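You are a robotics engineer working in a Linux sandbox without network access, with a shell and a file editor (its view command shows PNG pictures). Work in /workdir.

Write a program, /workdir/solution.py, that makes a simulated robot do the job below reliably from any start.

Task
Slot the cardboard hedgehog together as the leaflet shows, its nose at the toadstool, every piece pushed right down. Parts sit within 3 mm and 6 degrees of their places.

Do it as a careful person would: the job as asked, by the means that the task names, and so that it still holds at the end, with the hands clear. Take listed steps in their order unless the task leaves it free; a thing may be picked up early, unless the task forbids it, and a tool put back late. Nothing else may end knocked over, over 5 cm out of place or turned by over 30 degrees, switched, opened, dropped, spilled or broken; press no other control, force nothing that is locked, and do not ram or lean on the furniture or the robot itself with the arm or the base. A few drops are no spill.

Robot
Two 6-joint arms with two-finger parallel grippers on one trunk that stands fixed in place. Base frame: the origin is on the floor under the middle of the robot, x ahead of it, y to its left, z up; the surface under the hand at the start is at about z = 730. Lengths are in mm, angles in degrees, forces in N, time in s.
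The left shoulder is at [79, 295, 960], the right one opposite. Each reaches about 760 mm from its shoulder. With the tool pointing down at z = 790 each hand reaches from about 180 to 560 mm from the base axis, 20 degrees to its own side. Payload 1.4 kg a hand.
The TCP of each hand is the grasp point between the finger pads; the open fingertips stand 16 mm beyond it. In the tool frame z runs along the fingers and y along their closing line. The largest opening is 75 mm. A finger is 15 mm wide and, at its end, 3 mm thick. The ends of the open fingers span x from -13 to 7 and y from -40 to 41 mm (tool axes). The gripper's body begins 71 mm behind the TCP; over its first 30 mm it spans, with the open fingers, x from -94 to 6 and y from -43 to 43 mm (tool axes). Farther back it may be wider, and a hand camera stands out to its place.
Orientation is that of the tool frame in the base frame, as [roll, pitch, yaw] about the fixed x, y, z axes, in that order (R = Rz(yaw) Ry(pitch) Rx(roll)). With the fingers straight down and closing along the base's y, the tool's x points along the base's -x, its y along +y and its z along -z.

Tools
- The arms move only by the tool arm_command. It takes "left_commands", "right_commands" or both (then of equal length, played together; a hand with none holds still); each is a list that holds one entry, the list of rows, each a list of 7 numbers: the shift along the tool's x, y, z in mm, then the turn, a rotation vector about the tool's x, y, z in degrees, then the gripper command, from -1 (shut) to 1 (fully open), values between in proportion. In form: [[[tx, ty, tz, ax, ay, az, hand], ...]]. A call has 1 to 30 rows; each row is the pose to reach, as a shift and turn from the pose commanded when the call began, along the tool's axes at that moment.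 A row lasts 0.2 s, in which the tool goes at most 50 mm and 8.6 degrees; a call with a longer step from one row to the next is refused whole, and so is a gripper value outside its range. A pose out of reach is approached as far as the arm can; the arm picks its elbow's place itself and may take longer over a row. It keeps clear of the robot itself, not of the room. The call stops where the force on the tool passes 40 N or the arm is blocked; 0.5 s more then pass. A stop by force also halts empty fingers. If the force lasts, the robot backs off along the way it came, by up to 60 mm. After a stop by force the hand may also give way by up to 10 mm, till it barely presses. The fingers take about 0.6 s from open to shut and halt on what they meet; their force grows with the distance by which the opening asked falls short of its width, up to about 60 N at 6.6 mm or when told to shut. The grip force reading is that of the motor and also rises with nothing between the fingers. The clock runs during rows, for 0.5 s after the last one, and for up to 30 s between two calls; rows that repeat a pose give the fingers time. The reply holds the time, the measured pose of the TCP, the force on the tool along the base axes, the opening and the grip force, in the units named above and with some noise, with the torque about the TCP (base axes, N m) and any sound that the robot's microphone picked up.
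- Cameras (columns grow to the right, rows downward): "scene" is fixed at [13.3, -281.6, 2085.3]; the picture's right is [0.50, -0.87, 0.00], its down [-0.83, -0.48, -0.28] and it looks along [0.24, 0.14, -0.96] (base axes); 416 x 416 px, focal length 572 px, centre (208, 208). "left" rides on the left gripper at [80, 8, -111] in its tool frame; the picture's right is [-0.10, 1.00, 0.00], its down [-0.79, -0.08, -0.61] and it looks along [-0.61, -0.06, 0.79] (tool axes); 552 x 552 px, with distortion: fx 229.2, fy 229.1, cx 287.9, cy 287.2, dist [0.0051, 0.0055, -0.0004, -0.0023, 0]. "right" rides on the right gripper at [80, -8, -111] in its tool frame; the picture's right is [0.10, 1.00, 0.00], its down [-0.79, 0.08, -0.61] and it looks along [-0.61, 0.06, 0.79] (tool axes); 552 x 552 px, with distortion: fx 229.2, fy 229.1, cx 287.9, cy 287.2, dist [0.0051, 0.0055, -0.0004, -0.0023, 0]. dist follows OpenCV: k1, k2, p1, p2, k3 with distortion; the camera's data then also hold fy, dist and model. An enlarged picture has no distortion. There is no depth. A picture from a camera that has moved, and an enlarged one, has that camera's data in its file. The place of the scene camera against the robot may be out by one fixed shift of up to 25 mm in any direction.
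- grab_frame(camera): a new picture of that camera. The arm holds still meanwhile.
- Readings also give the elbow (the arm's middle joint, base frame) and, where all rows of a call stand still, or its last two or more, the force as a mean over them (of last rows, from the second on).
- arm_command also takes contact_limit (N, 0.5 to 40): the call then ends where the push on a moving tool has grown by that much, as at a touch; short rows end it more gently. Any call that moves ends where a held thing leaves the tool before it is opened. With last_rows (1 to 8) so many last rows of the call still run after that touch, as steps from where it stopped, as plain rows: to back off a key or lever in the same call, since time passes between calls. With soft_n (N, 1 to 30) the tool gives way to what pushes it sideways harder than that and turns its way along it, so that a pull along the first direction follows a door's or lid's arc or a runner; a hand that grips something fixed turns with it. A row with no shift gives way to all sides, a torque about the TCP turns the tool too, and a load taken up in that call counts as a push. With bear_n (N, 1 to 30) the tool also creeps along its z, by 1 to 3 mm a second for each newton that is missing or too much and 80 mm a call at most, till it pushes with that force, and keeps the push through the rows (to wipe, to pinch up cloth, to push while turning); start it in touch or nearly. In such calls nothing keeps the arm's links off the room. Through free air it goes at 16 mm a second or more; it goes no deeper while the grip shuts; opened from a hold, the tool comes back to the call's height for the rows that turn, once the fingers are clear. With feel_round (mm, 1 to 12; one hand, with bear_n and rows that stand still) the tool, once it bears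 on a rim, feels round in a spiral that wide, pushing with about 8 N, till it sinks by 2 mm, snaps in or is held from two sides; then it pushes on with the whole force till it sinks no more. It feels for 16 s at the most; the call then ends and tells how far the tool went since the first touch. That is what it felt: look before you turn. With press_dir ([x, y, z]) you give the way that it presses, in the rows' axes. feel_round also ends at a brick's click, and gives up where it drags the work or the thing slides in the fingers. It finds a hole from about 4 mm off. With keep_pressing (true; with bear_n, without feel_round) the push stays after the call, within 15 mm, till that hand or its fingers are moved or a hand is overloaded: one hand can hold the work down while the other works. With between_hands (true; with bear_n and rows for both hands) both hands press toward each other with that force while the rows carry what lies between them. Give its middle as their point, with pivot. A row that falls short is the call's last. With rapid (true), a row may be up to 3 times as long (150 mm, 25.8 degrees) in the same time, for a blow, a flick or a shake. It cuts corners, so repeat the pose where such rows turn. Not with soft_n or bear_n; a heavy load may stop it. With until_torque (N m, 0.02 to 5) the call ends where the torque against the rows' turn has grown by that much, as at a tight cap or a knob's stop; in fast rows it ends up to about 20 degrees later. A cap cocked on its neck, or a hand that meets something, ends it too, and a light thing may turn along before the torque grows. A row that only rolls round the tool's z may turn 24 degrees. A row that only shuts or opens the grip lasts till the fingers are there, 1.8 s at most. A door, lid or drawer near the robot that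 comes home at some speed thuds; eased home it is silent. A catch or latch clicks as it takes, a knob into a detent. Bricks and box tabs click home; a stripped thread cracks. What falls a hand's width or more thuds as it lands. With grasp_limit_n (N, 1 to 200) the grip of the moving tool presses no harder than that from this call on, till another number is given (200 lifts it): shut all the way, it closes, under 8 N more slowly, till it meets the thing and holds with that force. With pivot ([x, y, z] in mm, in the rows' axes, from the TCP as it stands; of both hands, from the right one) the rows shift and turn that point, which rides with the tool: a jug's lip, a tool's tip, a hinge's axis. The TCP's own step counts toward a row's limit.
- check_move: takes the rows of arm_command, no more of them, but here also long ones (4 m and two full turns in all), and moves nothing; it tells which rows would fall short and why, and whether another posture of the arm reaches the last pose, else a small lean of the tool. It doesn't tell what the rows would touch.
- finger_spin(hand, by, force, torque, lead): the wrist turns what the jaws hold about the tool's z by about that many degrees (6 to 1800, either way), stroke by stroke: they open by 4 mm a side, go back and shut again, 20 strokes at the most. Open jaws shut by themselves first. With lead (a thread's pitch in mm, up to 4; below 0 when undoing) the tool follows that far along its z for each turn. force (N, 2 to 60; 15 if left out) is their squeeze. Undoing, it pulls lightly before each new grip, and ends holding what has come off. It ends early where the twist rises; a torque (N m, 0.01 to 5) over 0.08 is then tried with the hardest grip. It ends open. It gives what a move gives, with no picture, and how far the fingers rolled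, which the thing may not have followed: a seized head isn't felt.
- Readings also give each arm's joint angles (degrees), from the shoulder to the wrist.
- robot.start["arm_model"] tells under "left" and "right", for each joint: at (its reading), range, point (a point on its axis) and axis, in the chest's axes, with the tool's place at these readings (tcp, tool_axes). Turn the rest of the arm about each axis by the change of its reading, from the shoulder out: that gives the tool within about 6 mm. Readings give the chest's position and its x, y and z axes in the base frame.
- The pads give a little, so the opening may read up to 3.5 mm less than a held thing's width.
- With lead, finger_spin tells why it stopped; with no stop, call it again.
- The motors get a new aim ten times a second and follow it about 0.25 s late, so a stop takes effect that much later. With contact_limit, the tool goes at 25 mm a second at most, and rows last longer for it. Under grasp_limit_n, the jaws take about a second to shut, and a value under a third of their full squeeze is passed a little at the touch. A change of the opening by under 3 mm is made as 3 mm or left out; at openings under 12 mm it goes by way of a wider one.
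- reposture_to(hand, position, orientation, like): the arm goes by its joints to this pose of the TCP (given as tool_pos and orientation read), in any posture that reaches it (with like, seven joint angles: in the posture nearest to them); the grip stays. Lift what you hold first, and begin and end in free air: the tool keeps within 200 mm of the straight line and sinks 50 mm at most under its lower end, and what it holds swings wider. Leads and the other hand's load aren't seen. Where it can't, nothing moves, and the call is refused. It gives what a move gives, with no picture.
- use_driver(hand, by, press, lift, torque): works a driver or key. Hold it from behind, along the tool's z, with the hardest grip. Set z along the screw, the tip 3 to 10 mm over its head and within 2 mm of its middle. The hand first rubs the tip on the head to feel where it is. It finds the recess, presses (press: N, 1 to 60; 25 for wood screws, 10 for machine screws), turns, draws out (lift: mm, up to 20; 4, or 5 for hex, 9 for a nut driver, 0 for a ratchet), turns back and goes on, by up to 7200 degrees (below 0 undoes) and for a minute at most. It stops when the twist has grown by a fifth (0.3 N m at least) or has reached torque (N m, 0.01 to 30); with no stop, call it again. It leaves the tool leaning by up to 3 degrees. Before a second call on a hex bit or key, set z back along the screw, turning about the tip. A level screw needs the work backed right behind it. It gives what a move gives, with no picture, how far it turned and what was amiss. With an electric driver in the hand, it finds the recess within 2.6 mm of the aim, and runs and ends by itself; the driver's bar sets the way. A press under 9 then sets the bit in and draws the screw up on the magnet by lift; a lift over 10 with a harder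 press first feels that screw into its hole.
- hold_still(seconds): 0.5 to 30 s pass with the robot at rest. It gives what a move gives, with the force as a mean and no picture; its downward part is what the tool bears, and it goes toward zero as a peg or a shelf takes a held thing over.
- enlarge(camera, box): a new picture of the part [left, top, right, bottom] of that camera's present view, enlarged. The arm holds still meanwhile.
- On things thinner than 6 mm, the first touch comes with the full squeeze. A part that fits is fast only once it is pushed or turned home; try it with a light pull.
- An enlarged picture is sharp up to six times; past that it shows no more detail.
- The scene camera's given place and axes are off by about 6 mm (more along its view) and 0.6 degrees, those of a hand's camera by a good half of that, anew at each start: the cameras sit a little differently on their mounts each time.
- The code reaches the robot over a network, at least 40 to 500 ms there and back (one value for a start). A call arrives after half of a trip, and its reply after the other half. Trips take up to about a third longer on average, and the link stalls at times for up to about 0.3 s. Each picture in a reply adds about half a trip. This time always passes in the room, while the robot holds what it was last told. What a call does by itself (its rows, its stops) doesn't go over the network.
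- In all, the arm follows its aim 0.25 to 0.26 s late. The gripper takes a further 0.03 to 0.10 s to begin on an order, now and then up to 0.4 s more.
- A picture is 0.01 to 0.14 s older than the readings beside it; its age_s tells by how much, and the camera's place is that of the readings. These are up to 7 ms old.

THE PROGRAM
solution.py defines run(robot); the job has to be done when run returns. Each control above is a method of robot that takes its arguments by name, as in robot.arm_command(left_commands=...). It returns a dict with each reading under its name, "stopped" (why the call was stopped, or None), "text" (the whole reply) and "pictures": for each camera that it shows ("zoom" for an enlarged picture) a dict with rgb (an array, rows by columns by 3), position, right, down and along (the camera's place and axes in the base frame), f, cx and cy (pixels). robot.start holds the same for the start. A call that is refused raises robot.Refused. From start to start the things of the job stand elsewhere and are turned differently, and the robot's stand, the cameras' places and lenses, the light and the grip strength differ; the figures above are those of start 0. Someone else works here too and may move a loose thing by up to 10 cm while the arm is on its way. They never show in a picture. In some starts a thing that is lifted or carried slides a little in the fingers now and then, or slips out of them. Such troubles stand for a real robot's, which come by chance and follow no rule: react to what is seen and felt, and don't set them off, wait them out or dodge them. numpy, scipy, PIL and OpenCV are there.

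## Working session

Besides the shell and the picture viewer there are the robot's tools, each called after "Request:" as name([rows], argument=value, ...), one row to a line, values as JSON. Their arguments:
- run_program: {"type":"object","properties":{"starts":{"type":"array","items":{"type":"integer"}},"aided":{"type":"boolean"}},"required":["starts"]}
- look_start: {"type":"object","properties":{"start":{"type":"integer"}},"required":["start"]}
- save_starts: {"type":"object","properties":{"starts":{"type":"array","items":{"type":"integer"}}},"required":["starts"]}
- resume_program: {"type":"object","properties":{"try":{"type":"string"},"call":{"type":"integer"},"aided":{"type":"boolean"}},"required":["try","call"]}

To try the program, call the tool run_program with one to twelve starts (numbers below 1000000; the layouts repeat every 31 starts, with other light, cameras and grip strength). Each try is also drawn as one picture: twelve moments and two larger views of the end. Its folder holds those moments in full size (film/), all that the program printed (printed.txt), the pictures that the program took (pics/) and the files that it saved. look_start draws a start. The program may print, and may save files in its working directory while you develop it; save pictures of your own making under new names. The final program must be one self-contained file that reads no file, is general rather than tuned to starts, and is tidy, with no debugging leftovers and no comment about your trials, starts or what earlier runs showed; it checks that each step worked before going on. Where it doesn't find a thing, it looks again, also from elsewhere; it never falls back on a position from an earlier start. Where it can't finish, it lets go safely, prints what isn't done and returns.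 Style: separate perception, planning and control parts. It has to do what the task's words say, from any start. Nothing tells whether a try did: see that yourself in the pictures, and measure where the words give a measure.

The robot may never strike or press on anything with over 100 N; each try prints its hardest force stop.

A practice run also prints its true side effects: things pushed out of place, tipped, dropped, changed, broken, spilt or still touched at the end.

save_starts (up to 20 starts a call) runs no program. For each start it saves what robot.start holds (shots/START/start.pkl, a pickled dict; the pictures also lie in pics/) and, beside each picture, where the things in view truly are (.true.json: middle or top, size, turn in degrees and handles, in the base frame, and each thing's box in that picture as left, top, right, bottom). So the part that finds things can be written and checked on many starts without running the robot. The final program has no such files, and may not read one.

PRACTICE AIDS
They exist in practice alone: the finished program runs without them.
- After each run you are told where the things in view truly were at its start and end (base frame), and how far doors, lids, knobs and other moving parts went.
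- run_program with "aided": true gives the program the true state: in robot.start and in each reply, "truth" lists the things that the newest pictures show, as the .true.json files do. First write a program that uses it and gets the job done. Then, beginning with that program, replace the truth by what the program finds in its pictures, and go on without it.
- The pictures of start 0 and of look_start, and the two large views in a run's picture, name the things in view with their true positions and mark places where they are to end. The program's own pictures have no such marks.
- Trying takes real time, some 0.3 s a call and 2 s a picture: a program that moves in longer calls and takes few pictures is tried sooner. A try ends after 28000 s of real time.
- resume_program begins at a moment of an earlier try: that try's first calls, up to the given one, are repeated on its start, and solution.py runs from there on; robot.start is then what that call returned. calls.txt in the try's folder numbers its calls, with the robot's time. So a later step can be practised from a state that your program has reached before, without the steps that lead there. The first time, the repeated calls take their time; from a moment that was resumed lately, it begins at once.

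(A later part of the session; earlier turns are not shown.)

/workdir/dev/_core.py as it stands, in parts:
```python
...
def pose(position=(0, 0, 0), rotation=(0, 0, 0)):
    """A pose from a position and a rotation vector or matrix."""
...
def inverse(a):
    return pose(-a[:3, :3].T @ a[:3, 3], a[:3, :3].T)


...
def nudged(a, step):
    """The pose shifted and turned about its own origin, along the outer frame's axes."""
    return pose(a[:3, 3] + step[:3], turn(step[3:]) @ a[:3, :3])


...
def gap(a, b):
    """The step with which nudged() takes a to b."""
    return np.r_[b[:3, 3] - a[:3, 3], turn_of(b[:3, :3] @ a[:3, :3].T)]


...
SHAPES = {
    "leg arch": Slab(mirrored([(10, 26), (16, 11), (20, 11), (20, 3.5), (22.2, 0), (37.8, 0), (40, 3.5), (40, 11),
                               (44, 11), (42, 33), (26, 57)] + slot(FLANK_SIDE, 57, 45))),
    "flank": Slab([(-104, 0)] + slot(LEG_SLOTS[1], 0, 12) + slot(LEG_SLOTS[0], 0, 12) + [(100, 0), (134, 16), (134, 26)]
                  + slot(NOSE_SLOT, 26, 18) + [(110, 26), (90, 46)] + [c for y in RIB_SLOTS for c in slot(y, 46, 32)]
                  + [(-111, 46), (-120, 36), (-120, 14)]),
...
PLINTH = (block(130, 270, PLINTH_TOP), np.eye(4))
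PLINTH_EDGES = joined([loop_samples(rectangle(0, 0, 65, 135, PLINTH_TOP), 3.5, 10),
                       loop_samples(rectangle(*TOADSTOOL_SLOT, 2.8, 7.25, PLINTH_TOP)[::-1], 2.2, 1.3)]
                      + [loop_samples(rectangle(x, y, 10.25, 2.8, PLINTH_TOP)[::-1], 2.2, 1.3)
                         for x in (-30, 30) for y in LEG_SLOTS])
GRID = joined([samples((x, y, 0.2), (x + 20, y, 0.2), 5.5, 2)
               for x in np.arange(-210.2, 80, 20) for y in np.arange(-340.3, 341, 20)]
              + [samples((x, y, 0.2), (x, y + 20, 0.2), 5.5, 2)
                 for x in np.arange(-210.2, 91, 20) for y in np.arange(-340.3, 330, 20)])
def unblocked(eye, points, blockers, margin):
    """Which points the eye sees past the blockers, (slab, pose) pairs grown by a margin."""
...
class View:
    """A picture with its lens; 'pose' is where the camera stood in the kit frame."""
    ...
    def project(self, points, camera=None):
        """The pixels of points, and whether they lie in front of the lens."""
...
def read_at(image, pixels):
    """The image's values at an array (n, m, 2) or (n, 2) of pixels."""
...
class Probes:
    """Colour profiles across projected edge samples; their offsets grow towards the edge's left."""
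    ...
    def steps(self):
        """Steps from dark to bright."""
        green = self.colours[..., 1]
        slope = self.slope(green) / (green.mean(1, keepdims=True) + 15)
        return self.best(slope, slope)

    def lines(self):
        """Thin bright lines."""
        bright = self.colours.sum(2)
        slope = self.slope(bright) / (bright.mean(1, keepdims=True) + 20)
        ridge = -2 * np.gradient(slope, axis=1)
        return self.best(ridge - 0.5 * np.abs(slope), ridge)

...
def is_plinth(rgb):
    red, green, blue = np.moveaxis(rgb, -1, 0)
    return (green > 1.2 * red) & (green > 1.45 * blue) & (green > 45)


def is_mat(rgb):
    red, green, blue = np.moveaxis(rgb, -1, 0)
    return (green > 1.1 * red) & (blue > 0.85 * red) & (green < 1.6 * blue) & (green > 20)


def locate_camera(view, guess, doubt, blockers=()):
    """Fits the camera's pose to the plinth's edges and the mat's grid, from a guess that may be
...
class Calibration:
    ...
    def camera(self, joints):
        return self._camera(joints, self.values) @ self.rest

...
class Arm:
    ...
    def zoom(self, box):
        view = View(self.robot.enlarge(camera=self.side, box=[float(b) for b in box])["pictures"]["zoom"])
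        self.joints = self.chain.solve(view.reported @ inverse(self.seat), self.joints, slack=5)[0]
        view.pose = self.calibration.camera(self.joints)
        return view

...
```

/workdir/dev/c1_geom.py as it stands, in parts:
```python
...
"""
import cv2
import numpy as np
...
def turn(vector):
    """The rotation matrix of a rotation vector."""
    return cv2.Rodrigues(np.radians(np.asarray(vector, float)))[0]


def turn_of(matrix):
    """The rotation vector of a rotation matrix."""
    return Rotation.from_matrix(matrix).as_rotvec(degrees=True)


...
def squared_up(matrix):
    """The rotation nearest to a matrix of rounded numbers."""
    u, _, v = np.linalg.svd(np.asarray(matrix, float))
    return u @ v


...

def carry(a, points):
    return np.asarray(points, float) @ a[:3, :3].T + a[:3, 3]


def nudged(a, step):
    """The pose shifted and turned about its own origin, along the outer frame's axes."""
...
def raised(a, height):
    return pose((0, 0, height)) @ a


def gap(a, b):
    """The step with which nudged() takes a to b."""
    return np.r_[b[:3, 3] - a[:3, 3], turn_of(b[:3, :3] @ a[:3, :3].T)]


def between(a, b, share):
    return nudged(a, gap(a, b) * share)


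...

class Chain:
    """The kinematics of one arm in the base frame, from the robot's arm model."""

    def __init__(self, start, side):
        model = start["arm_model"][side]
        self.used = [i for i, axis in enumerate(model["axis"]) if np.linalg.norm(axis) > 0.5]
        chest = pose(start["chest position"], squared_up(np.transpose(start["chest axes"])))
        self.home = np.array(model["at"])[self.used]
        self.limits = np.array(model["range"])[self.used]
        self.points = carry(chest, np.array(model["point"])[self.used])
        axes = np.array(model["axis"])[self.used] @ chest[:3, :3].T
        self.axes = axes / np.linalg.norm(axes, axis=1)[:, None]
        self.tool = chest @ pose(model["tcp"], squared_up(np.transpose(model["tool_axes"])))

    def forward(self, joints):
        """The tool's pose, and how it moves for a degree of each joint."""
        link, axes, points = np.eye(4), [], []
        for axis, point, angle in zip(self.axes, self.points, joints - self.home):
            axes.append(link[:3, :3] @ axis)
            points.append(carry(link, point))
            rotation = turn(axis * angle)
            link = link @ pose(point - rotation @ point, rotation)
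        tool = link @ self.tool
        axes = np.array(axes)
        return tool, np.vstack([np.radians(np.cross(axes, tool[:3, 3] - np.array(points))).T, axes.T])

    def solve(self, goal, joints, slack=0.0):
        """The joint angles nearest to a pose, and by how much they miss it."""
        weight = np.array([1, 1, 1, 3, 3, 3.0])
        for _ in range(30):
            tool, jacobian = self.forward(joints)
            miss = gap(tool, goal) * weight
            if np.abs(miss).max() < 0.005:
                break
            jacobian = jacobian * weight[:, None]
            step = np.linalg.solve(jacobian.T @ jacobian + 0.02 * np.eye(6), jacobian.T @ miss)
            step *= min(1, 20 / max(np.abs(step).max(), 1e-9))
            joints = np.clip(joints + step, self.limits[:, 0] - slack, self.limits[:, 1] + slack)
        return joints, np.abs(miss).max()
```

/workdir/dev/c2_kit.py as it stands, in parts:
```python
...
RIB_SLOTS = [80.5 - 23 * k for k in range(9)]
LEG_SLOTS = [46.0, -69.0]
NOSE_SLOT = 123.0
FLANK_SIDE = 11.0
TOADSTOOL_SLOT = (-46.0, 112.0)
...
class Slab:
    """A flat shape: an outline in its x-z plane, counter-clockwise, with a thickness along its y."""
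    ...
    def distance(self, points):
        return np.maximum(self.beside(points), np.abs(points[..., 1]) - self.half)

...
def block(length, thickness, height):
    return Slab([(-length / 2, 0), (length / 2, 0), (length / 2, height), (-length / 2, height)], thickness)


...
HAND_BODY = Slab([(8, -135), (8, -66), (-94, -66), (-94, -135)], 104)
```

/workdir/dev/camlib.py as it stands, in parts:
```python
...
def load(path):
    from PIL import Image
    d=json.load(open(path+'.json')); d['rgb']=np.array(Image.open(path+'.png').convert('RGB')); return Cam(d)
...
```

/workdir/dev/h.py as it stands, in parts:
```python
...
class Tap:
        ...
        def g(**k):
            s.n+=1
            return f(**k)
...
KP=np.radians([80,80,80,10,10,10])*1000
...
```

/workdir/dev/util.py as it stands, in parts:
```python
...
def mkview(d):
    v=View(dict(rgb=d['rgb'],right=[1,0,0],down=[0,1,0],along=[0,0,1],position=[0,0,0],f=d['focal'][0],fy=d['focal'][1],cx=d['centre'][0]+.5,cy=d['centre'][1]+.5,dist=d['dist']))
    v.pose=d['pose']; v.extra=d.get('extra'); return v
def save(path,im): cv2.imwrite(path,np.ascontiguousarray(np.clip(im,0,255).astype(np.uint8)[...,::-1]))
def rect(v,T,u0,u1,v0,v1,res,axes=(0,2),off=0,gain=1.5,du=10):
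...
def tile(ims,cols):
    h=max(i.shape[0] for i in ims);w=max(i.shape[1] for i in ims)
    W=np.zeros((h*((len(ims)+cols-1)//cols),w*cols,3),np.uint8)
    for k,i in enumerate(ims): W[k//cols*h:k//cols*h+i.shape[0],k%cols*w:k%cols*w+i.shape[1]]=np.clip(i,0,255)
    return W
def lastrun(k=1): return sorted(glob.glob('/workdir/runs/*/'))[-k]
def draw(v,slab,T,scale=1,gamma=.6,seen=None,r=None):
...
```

Request:
resume_program(try="012_start5", call=37)

```text
start 5: the program ran to its end; ended at 94 s after 48 calls; force stops 0; side effects: none; picture: runs/013_start5/film.png
truly, at the start (base frame, mm): leg arch middle [500.0, 260.0, 778.0], turned -90.0 degrees; leg arch middle [500.0, -360.0, 778.0], turned -90.0 degrees; hedgehog flank middle [350.0, -43.0, 773.0], turned -90.0 degrees; hedgehog flank middle [295.0, -43.0, 773.0], turned -90.0 degrees; yellow spiny rib middle [500.0, 170.0, 777.0], turned -90.0 degrees; orange spiny rib middle [500.0, 125.0, 781.0], turned -90.0 degrees; red spiny rib middle [335.0, 215.0, 785.0], turned -90.0 degrees; brown spiny rib middle [335.0, 125.0, 788.0], turned -90.0 degrees; brown spiny rib middle [335.0, -315.0, 788.0], turned -90.0 degrees; red spiny rib middle [335.0, -225.0, 785.0], turned -90.0 degrees; orange spiny rib middle [500.0, -270.0, 781.0], turned -90.0 degrees; yellow spiny rib middle [335.0, -270.0, 777.0], turned -90.0 degrees; ear piece middle [500.0, 215.0, 775.0], turned -90.0 degrees; nose piece middle [500.0, -225.0, 767.0], turned -90.0 degrees; card apple middle [335.0, -360.0, 783.0], turned 0.0 degrees; card toadstool middle [335.0, 260.0, 776.0], turned 0.0 degrees
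truly, at the end (base frame, mm): leg arch middle [500.0, 260.0, 778.0], turned -90.0 degrees; leg arch middle [475.0, -118.0, 785.0], turned -90.0 degrees; hedgehog flank middle [350.0, -43.0, 773.0], turned -90.0 degrees; hedgehog flank middle [295.0, -43.0, 773.0], turned -90.0 degrees; yellow spiny rib middle [500.0, 170.0, 777.0], turned -90.0 degrees; orange spiny rib middle [500.0, 125.0, 781.0], turned -90.0 degrees; red spiny rib middle [335.0, 215.0, 785.0], turned -90.0 degrees; brown spiny rib middle [335.0, 125.0, 788.0], turned -90.0 degrees; red spiny rib middle [335.0, -225.0, 785.0], turned -90.0 degrees; orange spiny rib middle [500.0, -270.0, 781.0], turned -90.0 degrees; ear piece middle [500.0, 215.0, 775.0], turned -90.0 degrees; nose piece middle [500.0, -225.0, 767.0], turned -90.0 degrees; card apple middle [335.0, -360.0, 783.0], turned 0.0 degrees; card toadstool middle [335.0, 260.0, 776.0], turned 0.0 degrees; meadow plinth middle [475.0, -50.0, 759.0], turned -90.0 degrees; hedgehog board middle [415.0, -50.0, 747.0], turned -90.0 degrees
.07 0.06 0.05 0.01 0.02 0.01]
out0 pred [-1.62 -0.35 19.54 -0.58  0.57  0.14] seen [-1.85 -0.22 19.42 -0.52  0.45  0.18] [0.02 0.03 0.02 0.06 0.05 0.06] [0.96 0.62]
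right look [ 0.7 -1.4  0.8  0.1 -0.  -0.2] [196.   302.     1.     0.86] [0.07 0.06 0.06 0.01 0.03 0.01]
hover [ 0.3 -4.9 16.4 -8.1 -0.  -0.1]
touch pos [-0.7 -5.5 11.1 -8.   0.2 -0.1] F [1.9, 1.5, 1.6] [-0.03, -0.01, 0.03]
slide pos [-1.   0.7  6.8 -8.   0.4  0.1] F [4.2, 2.6, 1.6] [-0.07, -0.01, -0.1]
slid-2 pred [-1.05  0.67  6.8  -8.04  0.41  0.12] seen [-1.2   0.33  6.94 -8.34  0.42 -0.19] [0.02 0.04 0.04 0.07 0.06 0.07] [0.96 0.63]
right pos [-0.6 -1.3 -0.2 -0.7  0.2  0.1] F [3.7, 2.6, 1.7] [-0.04, -0.04, 0.03]
press pos [-1.1 -1.6 -1.  -0.5  0.2 -0.1] F [1.9, 0.9, 5.2] [-0.03, 0.14, -0.01]
right look [-0.4  1.2  0.5 -0.1 -0.1  0.2] [187.   263.     0.98   0.79] [0.05 0.06 0.05 0.01 0.02 0.01]
in-2 pred [-0.96 -0.06 -0.17 -0.57  0.12  0.12] seen [-0.94 -0.02 -0.16 -0.61  0.18  0.23] [0.02 0.04 0.03 0.08 0.07 0.07] [0.97 0.65]
right look [-0.5  0.4 -1.  -0.1  0.1  0.1] [216.   306.     0.98   0.81] [0.07 0.06 0.05 0.01 0.03 0.01]
out-2 pred [-2.14 -0.47 18.9  -0.65  0.46  0.2 ] seen [-2.05 -0.49 18.85 -0.73  0.41  0.24] [0.02 0.03 0.03 0.06 0.05 0.06] [0.96 0.62]
right look [ 0.5 -1.2  0.6  0.1 -0.  -0.2] [206.   300.     0.97   0.82] [0.07 0.06 0.06 0.01 0.03 0.01]
hover [ 0.4 -0.5 15.8 -7.8 -0.  -0.2]
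touch pos [-0.9 -0.9 10.5 -8.   0.3  0. ] F [0.5, -0.7, 1.8] [-0.03, -0.02, 0.02]
slide pos [-2.   1.2  6.5 -8.3  0.6 -0. ] F [-2.1, -2.3, 1.1] [-0.03, -0.09, 0.05]
slid2 pred [-2.04  1.18  6.5  -8.28  0.58 -0.03] seen [-1.7   0.93  7.63 -8.44  0.64 -0.29] [0.02 0.04 0.03 0.06 0.06 0.07] [0.91 0.67]
right pos [-0.8 -1.4 -0.2 -1.1  0.3 -0.2] F [3.2, 1.3, 3.1] [-0.05, -0.09, -0.03]
press pos [-1.3 -1.2 -1.  -0.3  0.3 -0.2] F [1.1, 0.6, 6.2] [0.01, -0.21, 0.02]
right look [ 0.   1.2  0.3 -0.1 -0.1  0.2] [187.   264.     0.99   0.78] [0.06 0.06 0.05 0.01 0.02 0.01]
in2 pred [-1.15  0.17 -0.32 -0.48  0.21 -0.07] seen [-0.98  0.28 -0.03 -0.46  0.25  0.08] [0.02 0.04 0.03 0.07 0.07 0.07] [0.97 0.67]
press pos [-1.7 -0.5 -1.6 -0.5  0.3 -0. ] F [0.6, 1.8, 11.8] [-0.02, -0.21, -0.02]
relax pos [ 0.1 -0.3  0.2 -0.1  0.1 -0. ] F [-0.3, -0.2, 0.8] [0.02, -0.09, -0.02]
right look [-0.5  0.  -0.8 -0.   0.1 -0. ] [209.   334.     0.98   0.81] [0.07 0.07 0.05 0.01 0.02 0.01]
end pred [ 0.16 -0.14  0.09 -0.1  -0.    0.07] seen [-0.8   0.31 -0.02 -0.05  0.02  0.06] [0.02 0.03 0.02 0.07 0.05 0.05] [0.94 0.62]
```

```bash
cd /workdir; cat > dev/v3.py <<'E'
import sys; sys.path.insert(0,'/workdir/dev')
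from util import *
out=pickle.load(open(lastrun()+'out.pkl','rb'))
ims=[]
for k in ('out0','out0o','end','endo'):
    v=mkview(out[k]); im=draw(v,SHAPES['leg arch'],v.extra,scale=1.5)
    for q in v.project(np.r_[PLINTH_EDGES[0],GRID[0]])[0]:
        if np.abs(q).max()<3000: cv2.circle(im,tuple((((q+.5)*1.5-.5)*16).round().astype(int)),12,(255,0,0),-1,cv2.LINE_AA,4)
    ims.append(im)
save('pics/m.png',tile(ims,2))
E
python3 dev/v3.py
```

```text
(no output)
```

View /workdir/pics/m.png

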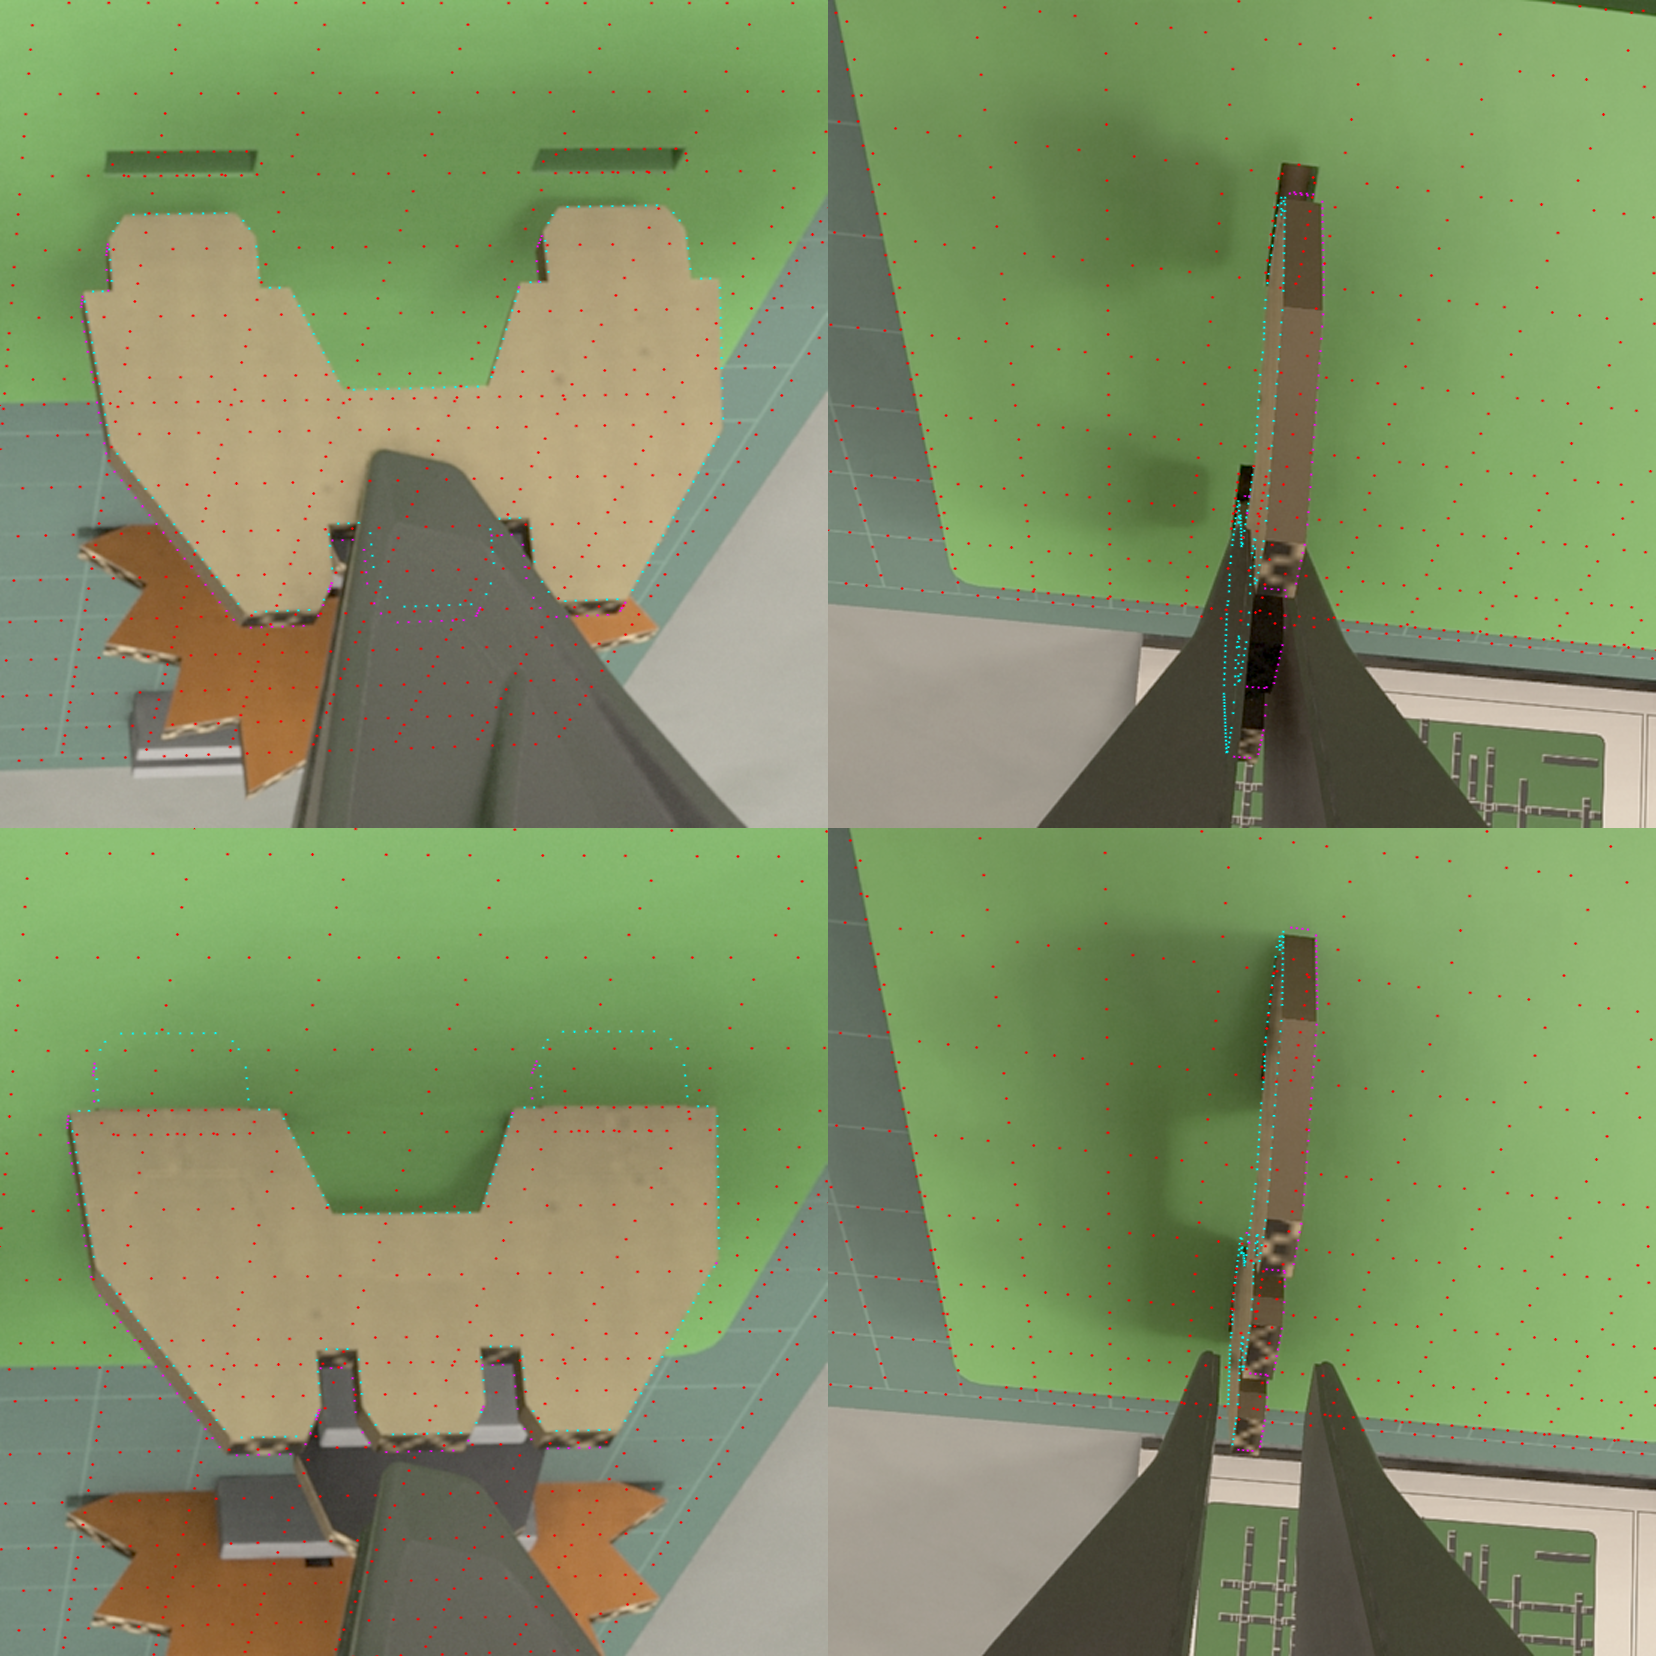

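```bash
cd /workdir; cat > dev/v4.py <<'E'
import sys; sys.path.insert(0,'/workdir/dev')
from util import *
from scipy.optimize import least_squares
def load(f):
    d=json.load(open(f.replace('.png','.json'))); d['rgb']=cv2.imread(f)[...,::-1].copy(); return d
run=sys.argv[1]; kit=pose(eval(sys.argv[2]))
print(json.load(open(sorted(glob.glob(run+'/pics/*left.json'))[1])))
print(json.load(open(sorted(glob.glob(run+'/pics/*zoom.json'))[0])))
for side in ('left','right'):
    data=[]
    for f in sorted(glob.glob(f'{run}/pics/*{side}.png'))[1:8]:
        v=View(load(f)); g=inverse(kit)@v.reported
        if locate_camera(v,g,25) is None: continue
        locate_camera(v,v.pose,4)
        pr=Probes(v,*PLINTH_EDGES,2); fo,s=pr.steps(); good=(s>0.035)&is_plinth(read_at(v.smooth,fo+3*pr.normal))
        a=(pr.points[good],fo[good],pr.normal[good])
        m=unblocked(v.pose[:3,3],GRID[0],[PLINTH],2.5)&(np.linalg.norm(GRID[0]-v.pose[:3,3],axis=1)<340)
        pr=Probes(v,GRID[0][m],GRID[1][m],2); fo,s=pr.lines(); good=(s>0.008)&is_mat(read_at(v.smooth,fo+2*pr.normal))&is_mat(read_at(v.smooth,fo-2*pr.normal))
        b=(pr.points[good],fo[good],pr.normal[good])
        data.append((v,a,b)); print(f,np.round(v.quality,2))
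    f0,c0,d0=data[0][0].focal.copy(),data[0][0].centre.copy(),data[0][0].distortion.copy()
    def res(x,free):
        r=[];k=x[:12]*free
        for i,(v,a,b) in enumerate(data):
            v.focal=f0+k[:2];v.centre=c0+k[2:4];v.distortion=d0+np.r_[k[4:8]*.01,0]
            P=nudged(v.pose,x[12+6*i:18+6*i])
            r.append(((v.project(a[0],P)[0]-a[1])*a[2]).sum(1)+k[11]); r.append(((v.project(b[0]+k[8:11],P)[0]-b[1])*b[2]).sum(1))
        return np.concatenate(r)
    for free in ([0]*12,[0]*11+[1],[0]*8+[1]*4,[1]*4+[0]*7+[1],[1]*12):
        free=np.array(free); s=least_squares(res,np.zeros(12+6*len(data)),args=(free,),loss='cauchy',f_scale=.2)
        print(side,'cost',round(s.cost,2),'med',np.median(np.abs(s.fun)).round(3),(s.x[:12]*free).round(2))
E
python3 dev/v4.py runs/012_start5 475,-50,750
```

```text
{'position': [282.4, 108.3, 1050.0], 'right': [0.097, 0.9953, -0.0031], 'down': [0.7838, -0.0745, 0.6165], 'along': [0.6133, -0.0622, -0.7874], 'f': 229.2, 'cx': 287.9, 'cy': 287.2, 'fy': 229.1, 'dist': [0.0051, 0.0055, -0.0004, -0.0023, 0], 'model': 'radial', 'age_s': 0.033}
{'position': [311.5, 15.4, 976.0], 'right': [0.0977, 0.9952, 0.0072], 'down': [0.6358, -0.068, 0.7689], 'along': [0.7657, -0.0705, -0.6393], 'f': 575.7, 'cx': 269.7, 'cy': 243.6, 'age_s': 0.04}
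runs/012_start5/pics/004_left.png [246.   429.     1.     0.76]
runs/012_start5/pics/006_left.png [271.   585.     0.98   0.78]
runs/012_start5/pics/023_left.png [288.   155.     1.     0.73]
left cost 23.57 med 0.127 [-0. -0. -0.  0.  0. -0. -0.  0. -0.  0. -0.  0.]
left cost 22.28 med 0.113 [-0.    0.   -0.    0.    0.    0.   -0.    0.   -0.   -0.   -0.   -0.12]
left cost 21.61 med 0.11 [-0.   -0.    0.    0.    0.    0.    0.    0.    0.05  0.16  0.16 -0.11]
left cost 21.4 med 0.11 [ 0.21 -1.31  0.19  1.56 -0.   -0.    0.   -0.    0.   -0.    0.   -0.08]
left cost 20.67 med 0.103 [-0.3  -1.14  0.14  0.38 -0.17  0.04 -0.06 -0.04  0.02  0.26  0.16 -0.11]
runs/012_start5/pics/013_right.png [264.   426.     1.     0.86]
runs/012_start5/pics/016_right.png [259.   576.     1.     0.87]
runs/012_start5/pics/026_right.png [ 53.   361.     1.     0.88]
runs/012_start5/pics/040_right.png [219.   310.     0.99   0.85]
right cost 19.99 med 0.091 [ 0.  0.  0. -0.  0.  0.  0.  0.  0. -0.  0. -0.]
right cost 19.7 med 0.088 [ 0.   -0.   -0.    0.    0.   -0.   -0.   -0.   -0.   -0.   -0.   -0.04]
right cost 19.33 med 0.085 [ 0.    0.    0.   -0.   -0.   -0.   -0.   -0.   -0.07 -0.08  0.17 -0.06]
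right cost 19.28 med 0.085 [ 1.02  0.12  0.2   1.89  0.   -0.   -0.   -0.    0.    0.    0.   -0.04]
right cost 19.1 med 0.083 [ 0.42 -0.45  0.07  1.22  0.05 -0.    0.02 -0.01 -0.07 -0.05  0.04 -0.05]
```

```bash
cd /workdir; cat > dev/v5.py <<'E'
import sys; sys.path.insert(0,'/workdir/dev')
from util import *
for run in sys.argv[1:]:
  out=pickle.load(open(run+'/out.pkl','rb'))
  for k,d in out.items():
    if not isinstance(d,dict): continue
    v=mkview(d); g=v.pose; p=np.array([0,-69,18.]); a=v.project(p)[0]
    c=locate_camera(v,g,2,[(SHAPES['leg arch'],v.extra)])
    if c is None: continue
    print(k,np.round(v.quality,2),gap(g,v.pose).round(2),((v.project(p)[0]-a)*np.linalg.norm(g[:3,3]-p)/v.focal[0]).round(2))
E
python3 dev/v5.py runs/012_start5 runs/013_start5
```

```text
hover [52.   65.    0.81  0.91] [ 0.21  1.07  0.   -0.09 -0.01  0.05] [-0.77 -0.03]
hovero [72. 20.  1.  1.] [ 0.09 -0.29  0.17  0.06  0.05  0.04] [ 0.05 -0.02]
after [17.   73.    1.    0.84] [-0.07  0.98 -0.07 -0.07 -0.03  0.07] [-0.69  0.11]
aftero [87.    1.    0.99  1.  ] [-0.02  0.24  0.42 -0.02  0.07 -0.05] [-0.09 -0.03]
slid0 [16.   68.    1.    0.81] [ 0.34  0.35 -0.05 -0.06 -0.02  0.04] [-0.81 -0.2 ]
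slid0o [83.   27.    0.96  0.78] [ 0.42 -0.58  1.12 -0.28  0.17 -0.14] [ 1.64 -0.27]
in0 [16.   63.    1.    0.78] [ 0.44  0.53 -0.14 -0.08 -0.02  0.04] [-0.9  -0.18]
in0o [69.   12.    0.97  0.67] [-0.15 -0.42 -0.42  0.04 -0.11  0.04] [0.26 0.1 ]
out0 [51.   68.    0.8   0.79] [ 0.82  1.18  0.46 -0.07  0.03  0.03] [-1.19 -0.21]
out0o [72.   21.    1.    0.71] [ 0.04 -0.47  0.29  0.08  0.05  0.05] [ 0.16 -0.02]
slid-2 [16.   69.    1.    0.71] [ 0.68  1.17  0.78 -0.04  0.01  0.04] [-1.29 -0.34]
slid-2o [70.   27.    1.    0.63] [ 0.11 -0.75 -0.09 -0.15 -0.03  0.02] [1.08 0.07]
in-2 [17.   63.    1.    0.79] [ 0.91  1.1   0.57 -0.06  0.01  0.01] [-1.29 -0.3 ]
in-2o [69.   12.    0.93  0.67] [-0.09 -0.43 -0.23  0.04 -0.09  0.05] [ 0.26 -0.02]
out-2 [51.   71.    0.69  0.7 ] [ 1.02  1.1   0.7  -0.05  0.05  0.03] [-1.34 -0.29]
out-2o [73.   22.    1.    0.41] [ 0.1  -0.37  0.3   0.08  0.07  0.05] [ 0.07 -0.05]
slid2 [16.   66.    1.    0.67] [ 0.91  1.08  0.75 -0.03  0.02  0.03] [-1.37 -0.27]
slid2o [83.   27.    0.96  0.44] [ 1.03 -0.39  1.01 -0.25  0.16 -0.09] [ 1.36 -0.77]
in2 [17.   62.    1.    0.73] [ 0.93  0.71  0.5  -0.03  0.03  0.02] [-1.18 -0.27]
in2o [69.   12.    0.93  0.67] [-0.03 -0.35 -0.    0.02 -0.04  0.05] [ 0.23 -0.08]
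end [17.   65.    1.    0.86] [ 0.52  1.11  0.49 -0.06 -0.    0.07] [-1.29 -0.19]
endo [66.   47.    1.    0.81] [-0.03 -0.34  0.57  0.06  0.06  0.03] [ 0.1  -0.11]
```

```bash
cd /workdir; cat > dev/v6.py <<'E'
import sys; sys.path.insert(0,'/workdir/dev')
from util import *
L={}
for s in range(31):
    th={}
    for f in glob.glob(f'shots/{s}/pics/*.true.json'):
        for t in json.load(open(f))['things']: th[(t['name'],tuple(t['centre']))]=1
    a=[c for n,c in th if n=='leg arch']; e=[c for n,c in th if n=='nose piece']
    k=(e[0][0]-25,e[0][1]+175) if e else None
    L.setdefault(k,[]).append(s)
print(L)
out=pickle.load(open('runs/011_start5/out.pkl','rb'))
print([k for k in out])
v=mkview(out['flank_own']); 
ims=[rect(mkview(out[k]),np.eye(4),-230,110,-360,360,.6,axes=(0,1),off=12,du=0) for k in ('apple_own','toad_own','ear_own0')]
save('pics/m.png',tile(ims,3))
E
python3 dev/v6.py
```

```text
{(425.0, -100.0): [0, 15], (475.0, -50.0): [1, 5, 9, 23, 25, 26, 27, 29], (525.0, -100.0): [2, 14, 18], (525.0, 0.0): [3, 19, 24], (425.0, -50.0): [4, 6, 22, 28], (475.0, 0.0): [7, 8, 10, 21], (475.0, -150.0): [11, 16], (475.0, 50.0): [12], (525.0, -50.0): [13, 17], (475.0, -100.0): [20], (425.0, 50.0): [30]}
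['arch_own0', 'arch_ownz0', 'arch_own', 'arch_ownz', 'arch', 'brown_own0', 'brown_ownz0', 'brown_own', 'brown_ownz', 'brown', 'red_own0', 'red_ownz0', 'red_own', 'red_ownz', 'red', 'orange_own0', 'orange_ownz0', 'orange_own', 'orange_ownz', 'orange', 'yellow_own0', 'yellow_ownz0', 'yellow_own', 'yellow_ownz', 'yellow', 'nose_own0', 'nose_ownz0', 'nose_own', 'nose_ownz', 'nose', 'apple_own0', 'apple_ownz0', 'apple_own', 'apple_ownz', 'apple', 'flank_own0', 'flank_ownz0', 'flank_own', 'flank_ownz', 'flank', 'flank-70', 'flank70', 'ear_own0', 'ear_ownz0', 'ear_own', 'ear_ownz', 'ear', 'toad_own0', 'toad_ownz0', 'toad_own', 'toad_ownz', 'toad', 'logs']
```

View /workdir/pics/m.png

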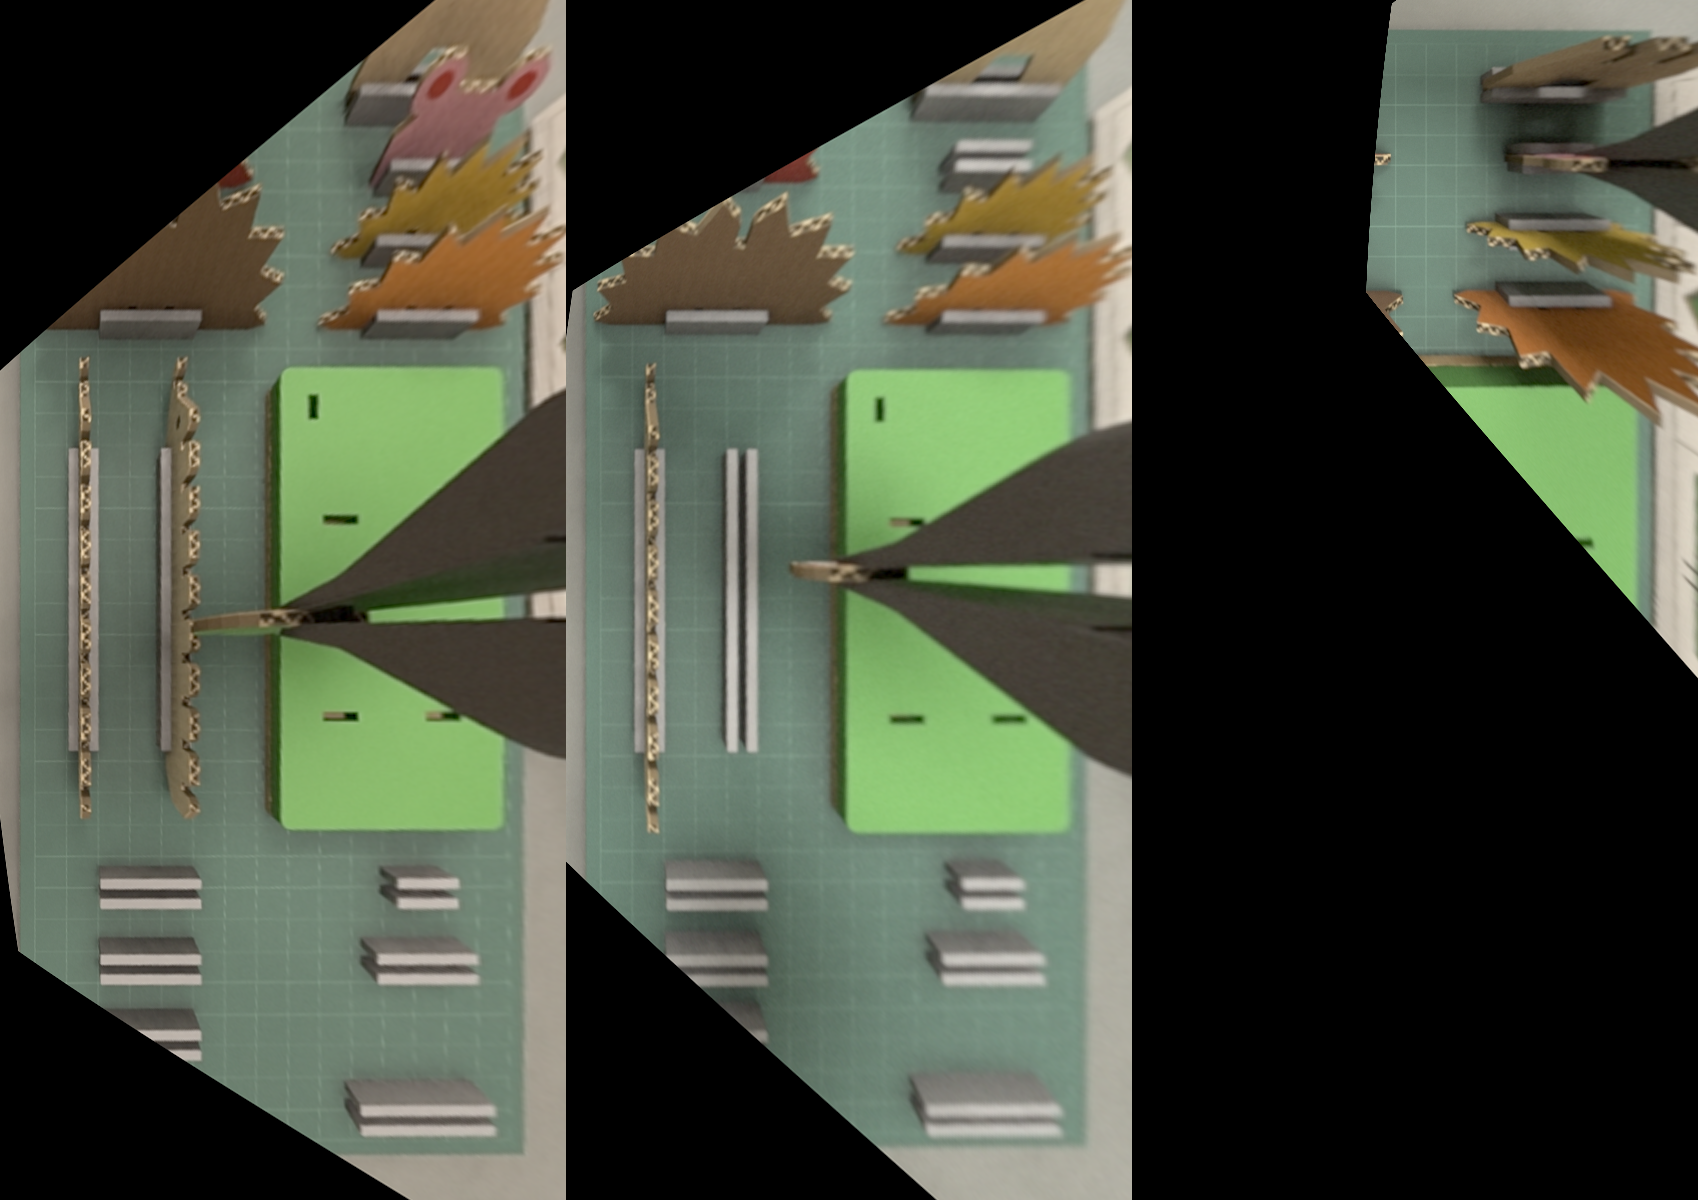

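```bash
cd /workdir
python3 - <<'E'
s=open('/workdir/dev/c1_geom.py').read()
i=s.index('def gap(a, b):'); j=s.index('def between(')
s=s[:i]+'''def gap(a, b):
    """The step with which nudged() takes a to b; either may be a stack of poses."""
    rotation = b[..., :3, :3] @ np.swapaxes(a[..., :3, :3], -1, -2)
    return np.concatenate([b[..., :3, 3] - a[..., :3, 3], turn_of(rotation)], -1)


'''+s[j:]
i=s.index('class Chain:')
s=s[:i]+'''class Chain:
    """The kinematics of one arm in the base frame. Joint angles and poses may come in stacks."""

    def __init__(self, start, side):
        model = start["arm_model"][side]
        self.used = [i for i, axis in enumerate(model["axis"]) if np.linalg.norm(axis) > 0.5]
        chest = pose(start["chest position"], squared_up(np.transpose(start["chest axes"])))
        self.home = np.array(model["at"])[self.used]
        self.limits = np.array(model["range"])[self.used]
        self.tool = chest @ pose(model["tcp"], squared_up(np.transpose(model["tool_axes"])))
        self.points = carry(chest, np.array(model["point"])[self.used])
        axes = np.array(model["axis"])[self.used] @ chest[:3, :3].T
        self.axes = axes / np.linalg.norm(axes, axis=1)[:, None]
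        self.twists = np.zeros((6, 4, 4))
        for twist, axis, point in zip(self.twists, self.axes, self.points):
            twist[:3, :3], twist[:3, 3] = np.cross(np.eye(3), axis), np.cross(point, axis)

    def links(self, joints):
        """The tool's pose, and each joint's axis and a point on it."""
        angles = np.radians(joints - self.home)[..., None, None]
        motions = np.eye(4) + np.sin(angles) * self.twists + (1 - np.cos(angles)) * (self.twists @ self.twists)
        for k in range(1, 6):
            motions[..., k, :, :] = motions[..., k - 1, :, :] @ motions[..., k, :, :]
        axes = (motions[..., :3, :3] @ self.axes[..., None])[..., 0]
        points = (motions[..., :3, :3] @ self.points[..., None])[..., 0] + motions[..., :3, 3]
        return motions[..., 5, :, :] @ self.tool, axes, points

    def forward(self, joints):
        """The tool's pose, and how it moves for a degree of each joint."""
        tool, axes, points = self.links(joints)
        shifts = np.radians(np.cross(axes, tool[..., None, :3, 3] - points))
        return tool, np.swapaxes(np.concatenate([shifts, axes], -1), -1, -2)

    def solve(self, goal, joints, limits):
        """The joint angles within limits that come nearest to a pose, and by how much they miss it."""
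        weight = np.array([1, 1, 1, 3, 3, 3.0])
        joints = np.broadcast_to(joints, goal.shape[:-2] + (6,))
        for _ in range(25):
            tool, jacobian = self.forward(joints)
            miss = gap(tool, goal) * weight
            if np.abs(miss).max() < 0.005:
                break
            jacobian = jacobian * weight[:, None]
            pull = (miss[..., None, :] @ jacobian)[..., 0, :]
            stuck = ((joints <= limits[:, 0]) & (pull < 0)) | ((joints >= limits[:, 1]) & (pull > 0))
            damping = np.eye(6) * (0.02 + 1e4 * stuck[..., None])
            step = np.linalg.solve(np.swapaxes(jacobian, -1, -2) @ jacobian + damping, pull[..., None])[..., 0]
            step *= 20 / np.maximum(np.abs(step).max(-1, keepdims=True), 20)
            joints = np.clip(joints + step, limits[:, 0], limits[:, 1])
        return joints, np.abs(miss).max(-1)
'''
s=s.replace('''def carry(a, points):
    return np.asarray(points, float) @ a[:3, :3].T + a[:3, 3]
''','''def carry(a, points):
    """Points taken from a pose's frame to the outer one; a stack of poses gives a stack of point sets."""
    shift = a[:3, 3] if a.ndim == 2 else a[..., None, :3, 3]
    return np.asarray(points, float) @ np.swapaxes(a[..., :3, :3], -1, -2) + shift
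''')
open('/workdir/dev/c1_geom.py','w').write(s)
E
cat >> dev/c2_kit.py <<'E'

def hand_points(opening):
    """Points all over the fingers, the gripper's body and the camera."""
    points = []
    for z in np.arange(16, -70, -4.0):
        outer = np.interp(-z, [-16, 9, 19, 31, 45, 70], [3, 7, 12, 18, 27, 36])
        for x in np.linspace(max(z - 22, -62), 7, 4 + int(16 - z) // 6):
            points += [(x, sign * (opening / 2 + y), z) for sign in (1, -1) for y in (0, outer)]
    for slab in (HAND_BODY, HAND_CAMERA):
        lattice = np.stack(np.meshgrid(*np.linspace(slab.low, slab.high, 8).T), -1).reshape(-1, 3)
        points += list(lattice[((lattice == slab.low) | (lattice == slab.high)).any(1)])
    return np.array(points)


HAND_CAMERA = Slab([(108, -150), (108, -92), (8, -92), (8, -150)], 64)
HAND_CAMERA = Slab([(104, -150), (104, -94), (8, -94), (8, -150)], 64)
HOLDERS = {name: block({"leg arch": 80, "flank": 180}.get(name, min(60, 2 * shape.high[0] - 8)), 18, 13)
           for name, shape in SHAPES.items()}

# Where the fingertips may lie on each piece.
GRIP_POINTS = {"leg arch": [(0, 35)], "flank": [(x, 23) for x in (0, -20, 20, -45)],
               "brown rib": [(0, 51)], "red rib": [(0, 45)], "orange rib": [(0, 37)], "yellow rib": [(0, 31)],
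               "nose": [(0, 22)], "ears": [(0, 30)], "toadstool": [(0, 36)], "apple": [(0, 40)]}

Seat = namedtuple("Seat", "name pose depth")


def seat(name, x, y, z, depth, yaw=0):
    """A piece's place in the hedgehog, and how deep it has to be pushed down to get there."""
    return Seat(name, pose((x, y, z), (0, 0, yaw)), depth)


LEAFLET = ([[seat("leg arch", 0, y, 7, 11) for y in LEG_SLOTS],
            [seat("flank", x, 0, 40, 24, 90) for x in (FLANK_SIDE, -FLANK_SIDE)]]
           + [[seat(colour + " rib", 0, RIB_SLOTS[k], 56, 30) for k in (4 - out, 5 + out)]
              for out, colour in enumerate(("brown", "red", "orange", "yellow"))]
           + [[seat("nose", 0, NOSE_SLOT, 47, 19)], [seat("ears", 0, RIB_SLOTS[0], 58, 28)],
              [seat("toadstool", *TOADSTOOL_SLOT, 7, 11, 90)], [seat("apple", 0, -23, 103, 26, 90)]])
E
sed -i '/^HAND_CAMERA = Slab(\[(108/d' dev/c2_kit.py
sed -i 's/^import cv2$/from collections import namedtuple\nfrom itertools import permutations\n\nimport cv2/' dev/c1_geom.py
cat > dev/reach.py <<'E'
import sys; sys.path.insert(0,'/workdir/dev')
from util import *
import time
st=pickle.load(open('shots/5/start.pkl','rb'))
CH={s:Chain(st,s) for s in ('left','right')}
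HOME=[('leg arch',25,310,0),('leg arch',25,-310,0),('flank',-125,0,90),('flank',-180,0,90),('ears',25,265,0),('yellow rib',25,220,0),('orange rib',25,175,0),('nose',25,-175,0),('orange rib',25,-220,0),
('toadstool',-140,310,0),('red rib',-140,265,0),('brown rib',-140,175,0),('red rib',-140,-175,0),('yellow rib',-140,-220,0),('brown rib',-140,-265,0),('apple',-140,-310,0)]
DOWN=np.diag([-1.,1,-1])
def clearance(points,obs):
    best=np.minimum(points[...,2].min(-1),30)
    for slab,place in obs:
        p=carry(inverse(place),points)
        near=((p>slab.low-15)&(p<slab.high+15)).all(-1)
        if near.any():
            d=np.full(near.shape,30.); q=p[near]
            d[near]=np.concatenate([slab.distance(q[i:i+30000]) for i in range(0,len(q),30000)]); best=np.minimum(best,d.min(-1))
    return best
def comfort(side,kit,poses):
    ch=CH[side]; g=kit@poses
    lim=ch.limits.copy(); lim[2,0]=20
    seed=np.tile([0,40,80,45,90,0.],g.shape[:-2]+(1,))
    d=g[...,:3,3]-ch.points[0]; seed[...,0]=-np.degrees(np.arctan2(d[...,1],d[...,0]))
    q,miss=ch.solve(g,seed,lim)
    return np.minimum(q-lim[:,0],lim[:,1]-q).min(-1)-miss,q
HP24,HP14=hand_points(20),hand_points(13)
if __name__=='__main__':
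  for k in [(425,-100),(475,-50),(525,-100),(525,0),(425,-50),(475,0),(475,-150),(475,50),(525,-50),(475,-100),(425,50)]:
    kit=pose((*k,750)); pieces=[[n,pose((x,y,0),(0,0,a))] for n,x,y,a in HOME]; t0=time.time(); print(k)
    for step in LEAFLET:
        n=step[0].name; mine=[p for p in pieces if p[0]==n]; res={}
        for i,p in enumerate(mine):
            obs=[(SHAPES[o[0]],o[1]) for o in pieces if o is not p]+[PLINTH]
            lab=[(x,z,f,t) for x,z in GRIP_POINTS[n] for f in (0,180) for t in range(-45,66,5)]
            G=np.array([pose((x,0,z),turn((0,0,f))@turn((0,-t,0))@DOWN)@pose((0,0,-16)) for x,z,f,t in lab])
            c1=clearance(carry(p[1]@G,HP24),obs)
            for j,s in enumerate(step):
                best=(-999,)
                for tf in ((0,) if n=='flank' else (0,180)):
                    T=s.pose@pose((0,0,0),(0,0,tf)); c=np.minimum(c1,clearance(carry(T@G,HP14),obs+[(SHAPES[n],o.pose) for o in step if o is not s]))
                    ok=np.flatnonzero(c>1.5)
                    if not len(ok): continue
                    for side in CH:
                        P=np.stack([p[1]@G[ok],raised(p[1],35)@G[ok],T@G[ok],raised(T,s.depth+15)@G[ok]])
                        m,q=comfort(side,kit,P); mm=m.min(0)
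                        sc=np.minimum(mm,15)+np.minimum(c[ok],5)-.05*np.abs(np.array(lab)[ok,3]-10)-.05*np.abs(np.array(lab)[ok,0])-(2 if tf and 'rib' in n else 0)
                        b=sc.argmax()
                        if sc[b]>best[0]: best=(sc[b],side,lab[ok[b]],tf,m[:,b].round(),c[ok[b]].round(1),q[2,b].round())
                res[i,j]=best
        perm=max(permutations(range(len(step))),key=lambda pm:min(res[i,j][0] for j,i in enumerate(pm)))
        for j,i in enumerate(perm):
            if res[i,j][4].min()<14 or k==(475,-50): print('  ',n,mine[i][1][:2,3],'->',step[j].pose[:2,3],*res[i,j][1:])
            mine[i][1]=step[j].pose
    print('  time',round(time.time()-t0,1))
E
python3 dev/reach.py
```

```text
(425, -100)Traceback (most recent call last):
  File "/workdir/dev/reach.py", line 44, in <module>
    m,q=comfort(side,kit,P); mm=m.min(0)
        ~~~~~~~^^^^^^^^^^^^
  File "/workdir/dev/reach.py", line 23, in comfort
    q,miss=ch.solve(g,seed,lim)
           ~~~~~~~~^^^^^^^^^^^^
  File "/workdir/dev/_core.py", line 136, in solve
    miss = gap(tool, goal) * weight
           ~~~^^^^^^^^^^^^
  File "/workdir/dev/_core.py", line 66, in gap
    return np.concatenate([b[..., :3, 3] - a[..., :3, 3], turn_of(rotation)], -1)
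                                                          ~~~~~~~^^^^^^^^^^
  File "/workdir/dev/_core.py", line 26, in turn_of
    return Rotation.from_matrix(matrix).as_rotvec(degrees=True)
           ~~~~~~~~~~~~~~~~~~~~^^^^^^^^
  File "scipy/spatial/transform/_rotation.pyx", line 1128, in scipy.spatial.transform._rotation.Rotation.from_matrix
ValueError: Expected `matrix` to have shape (3, 3) or (N, 3, 3), got (4, 39, 3, 3)
```

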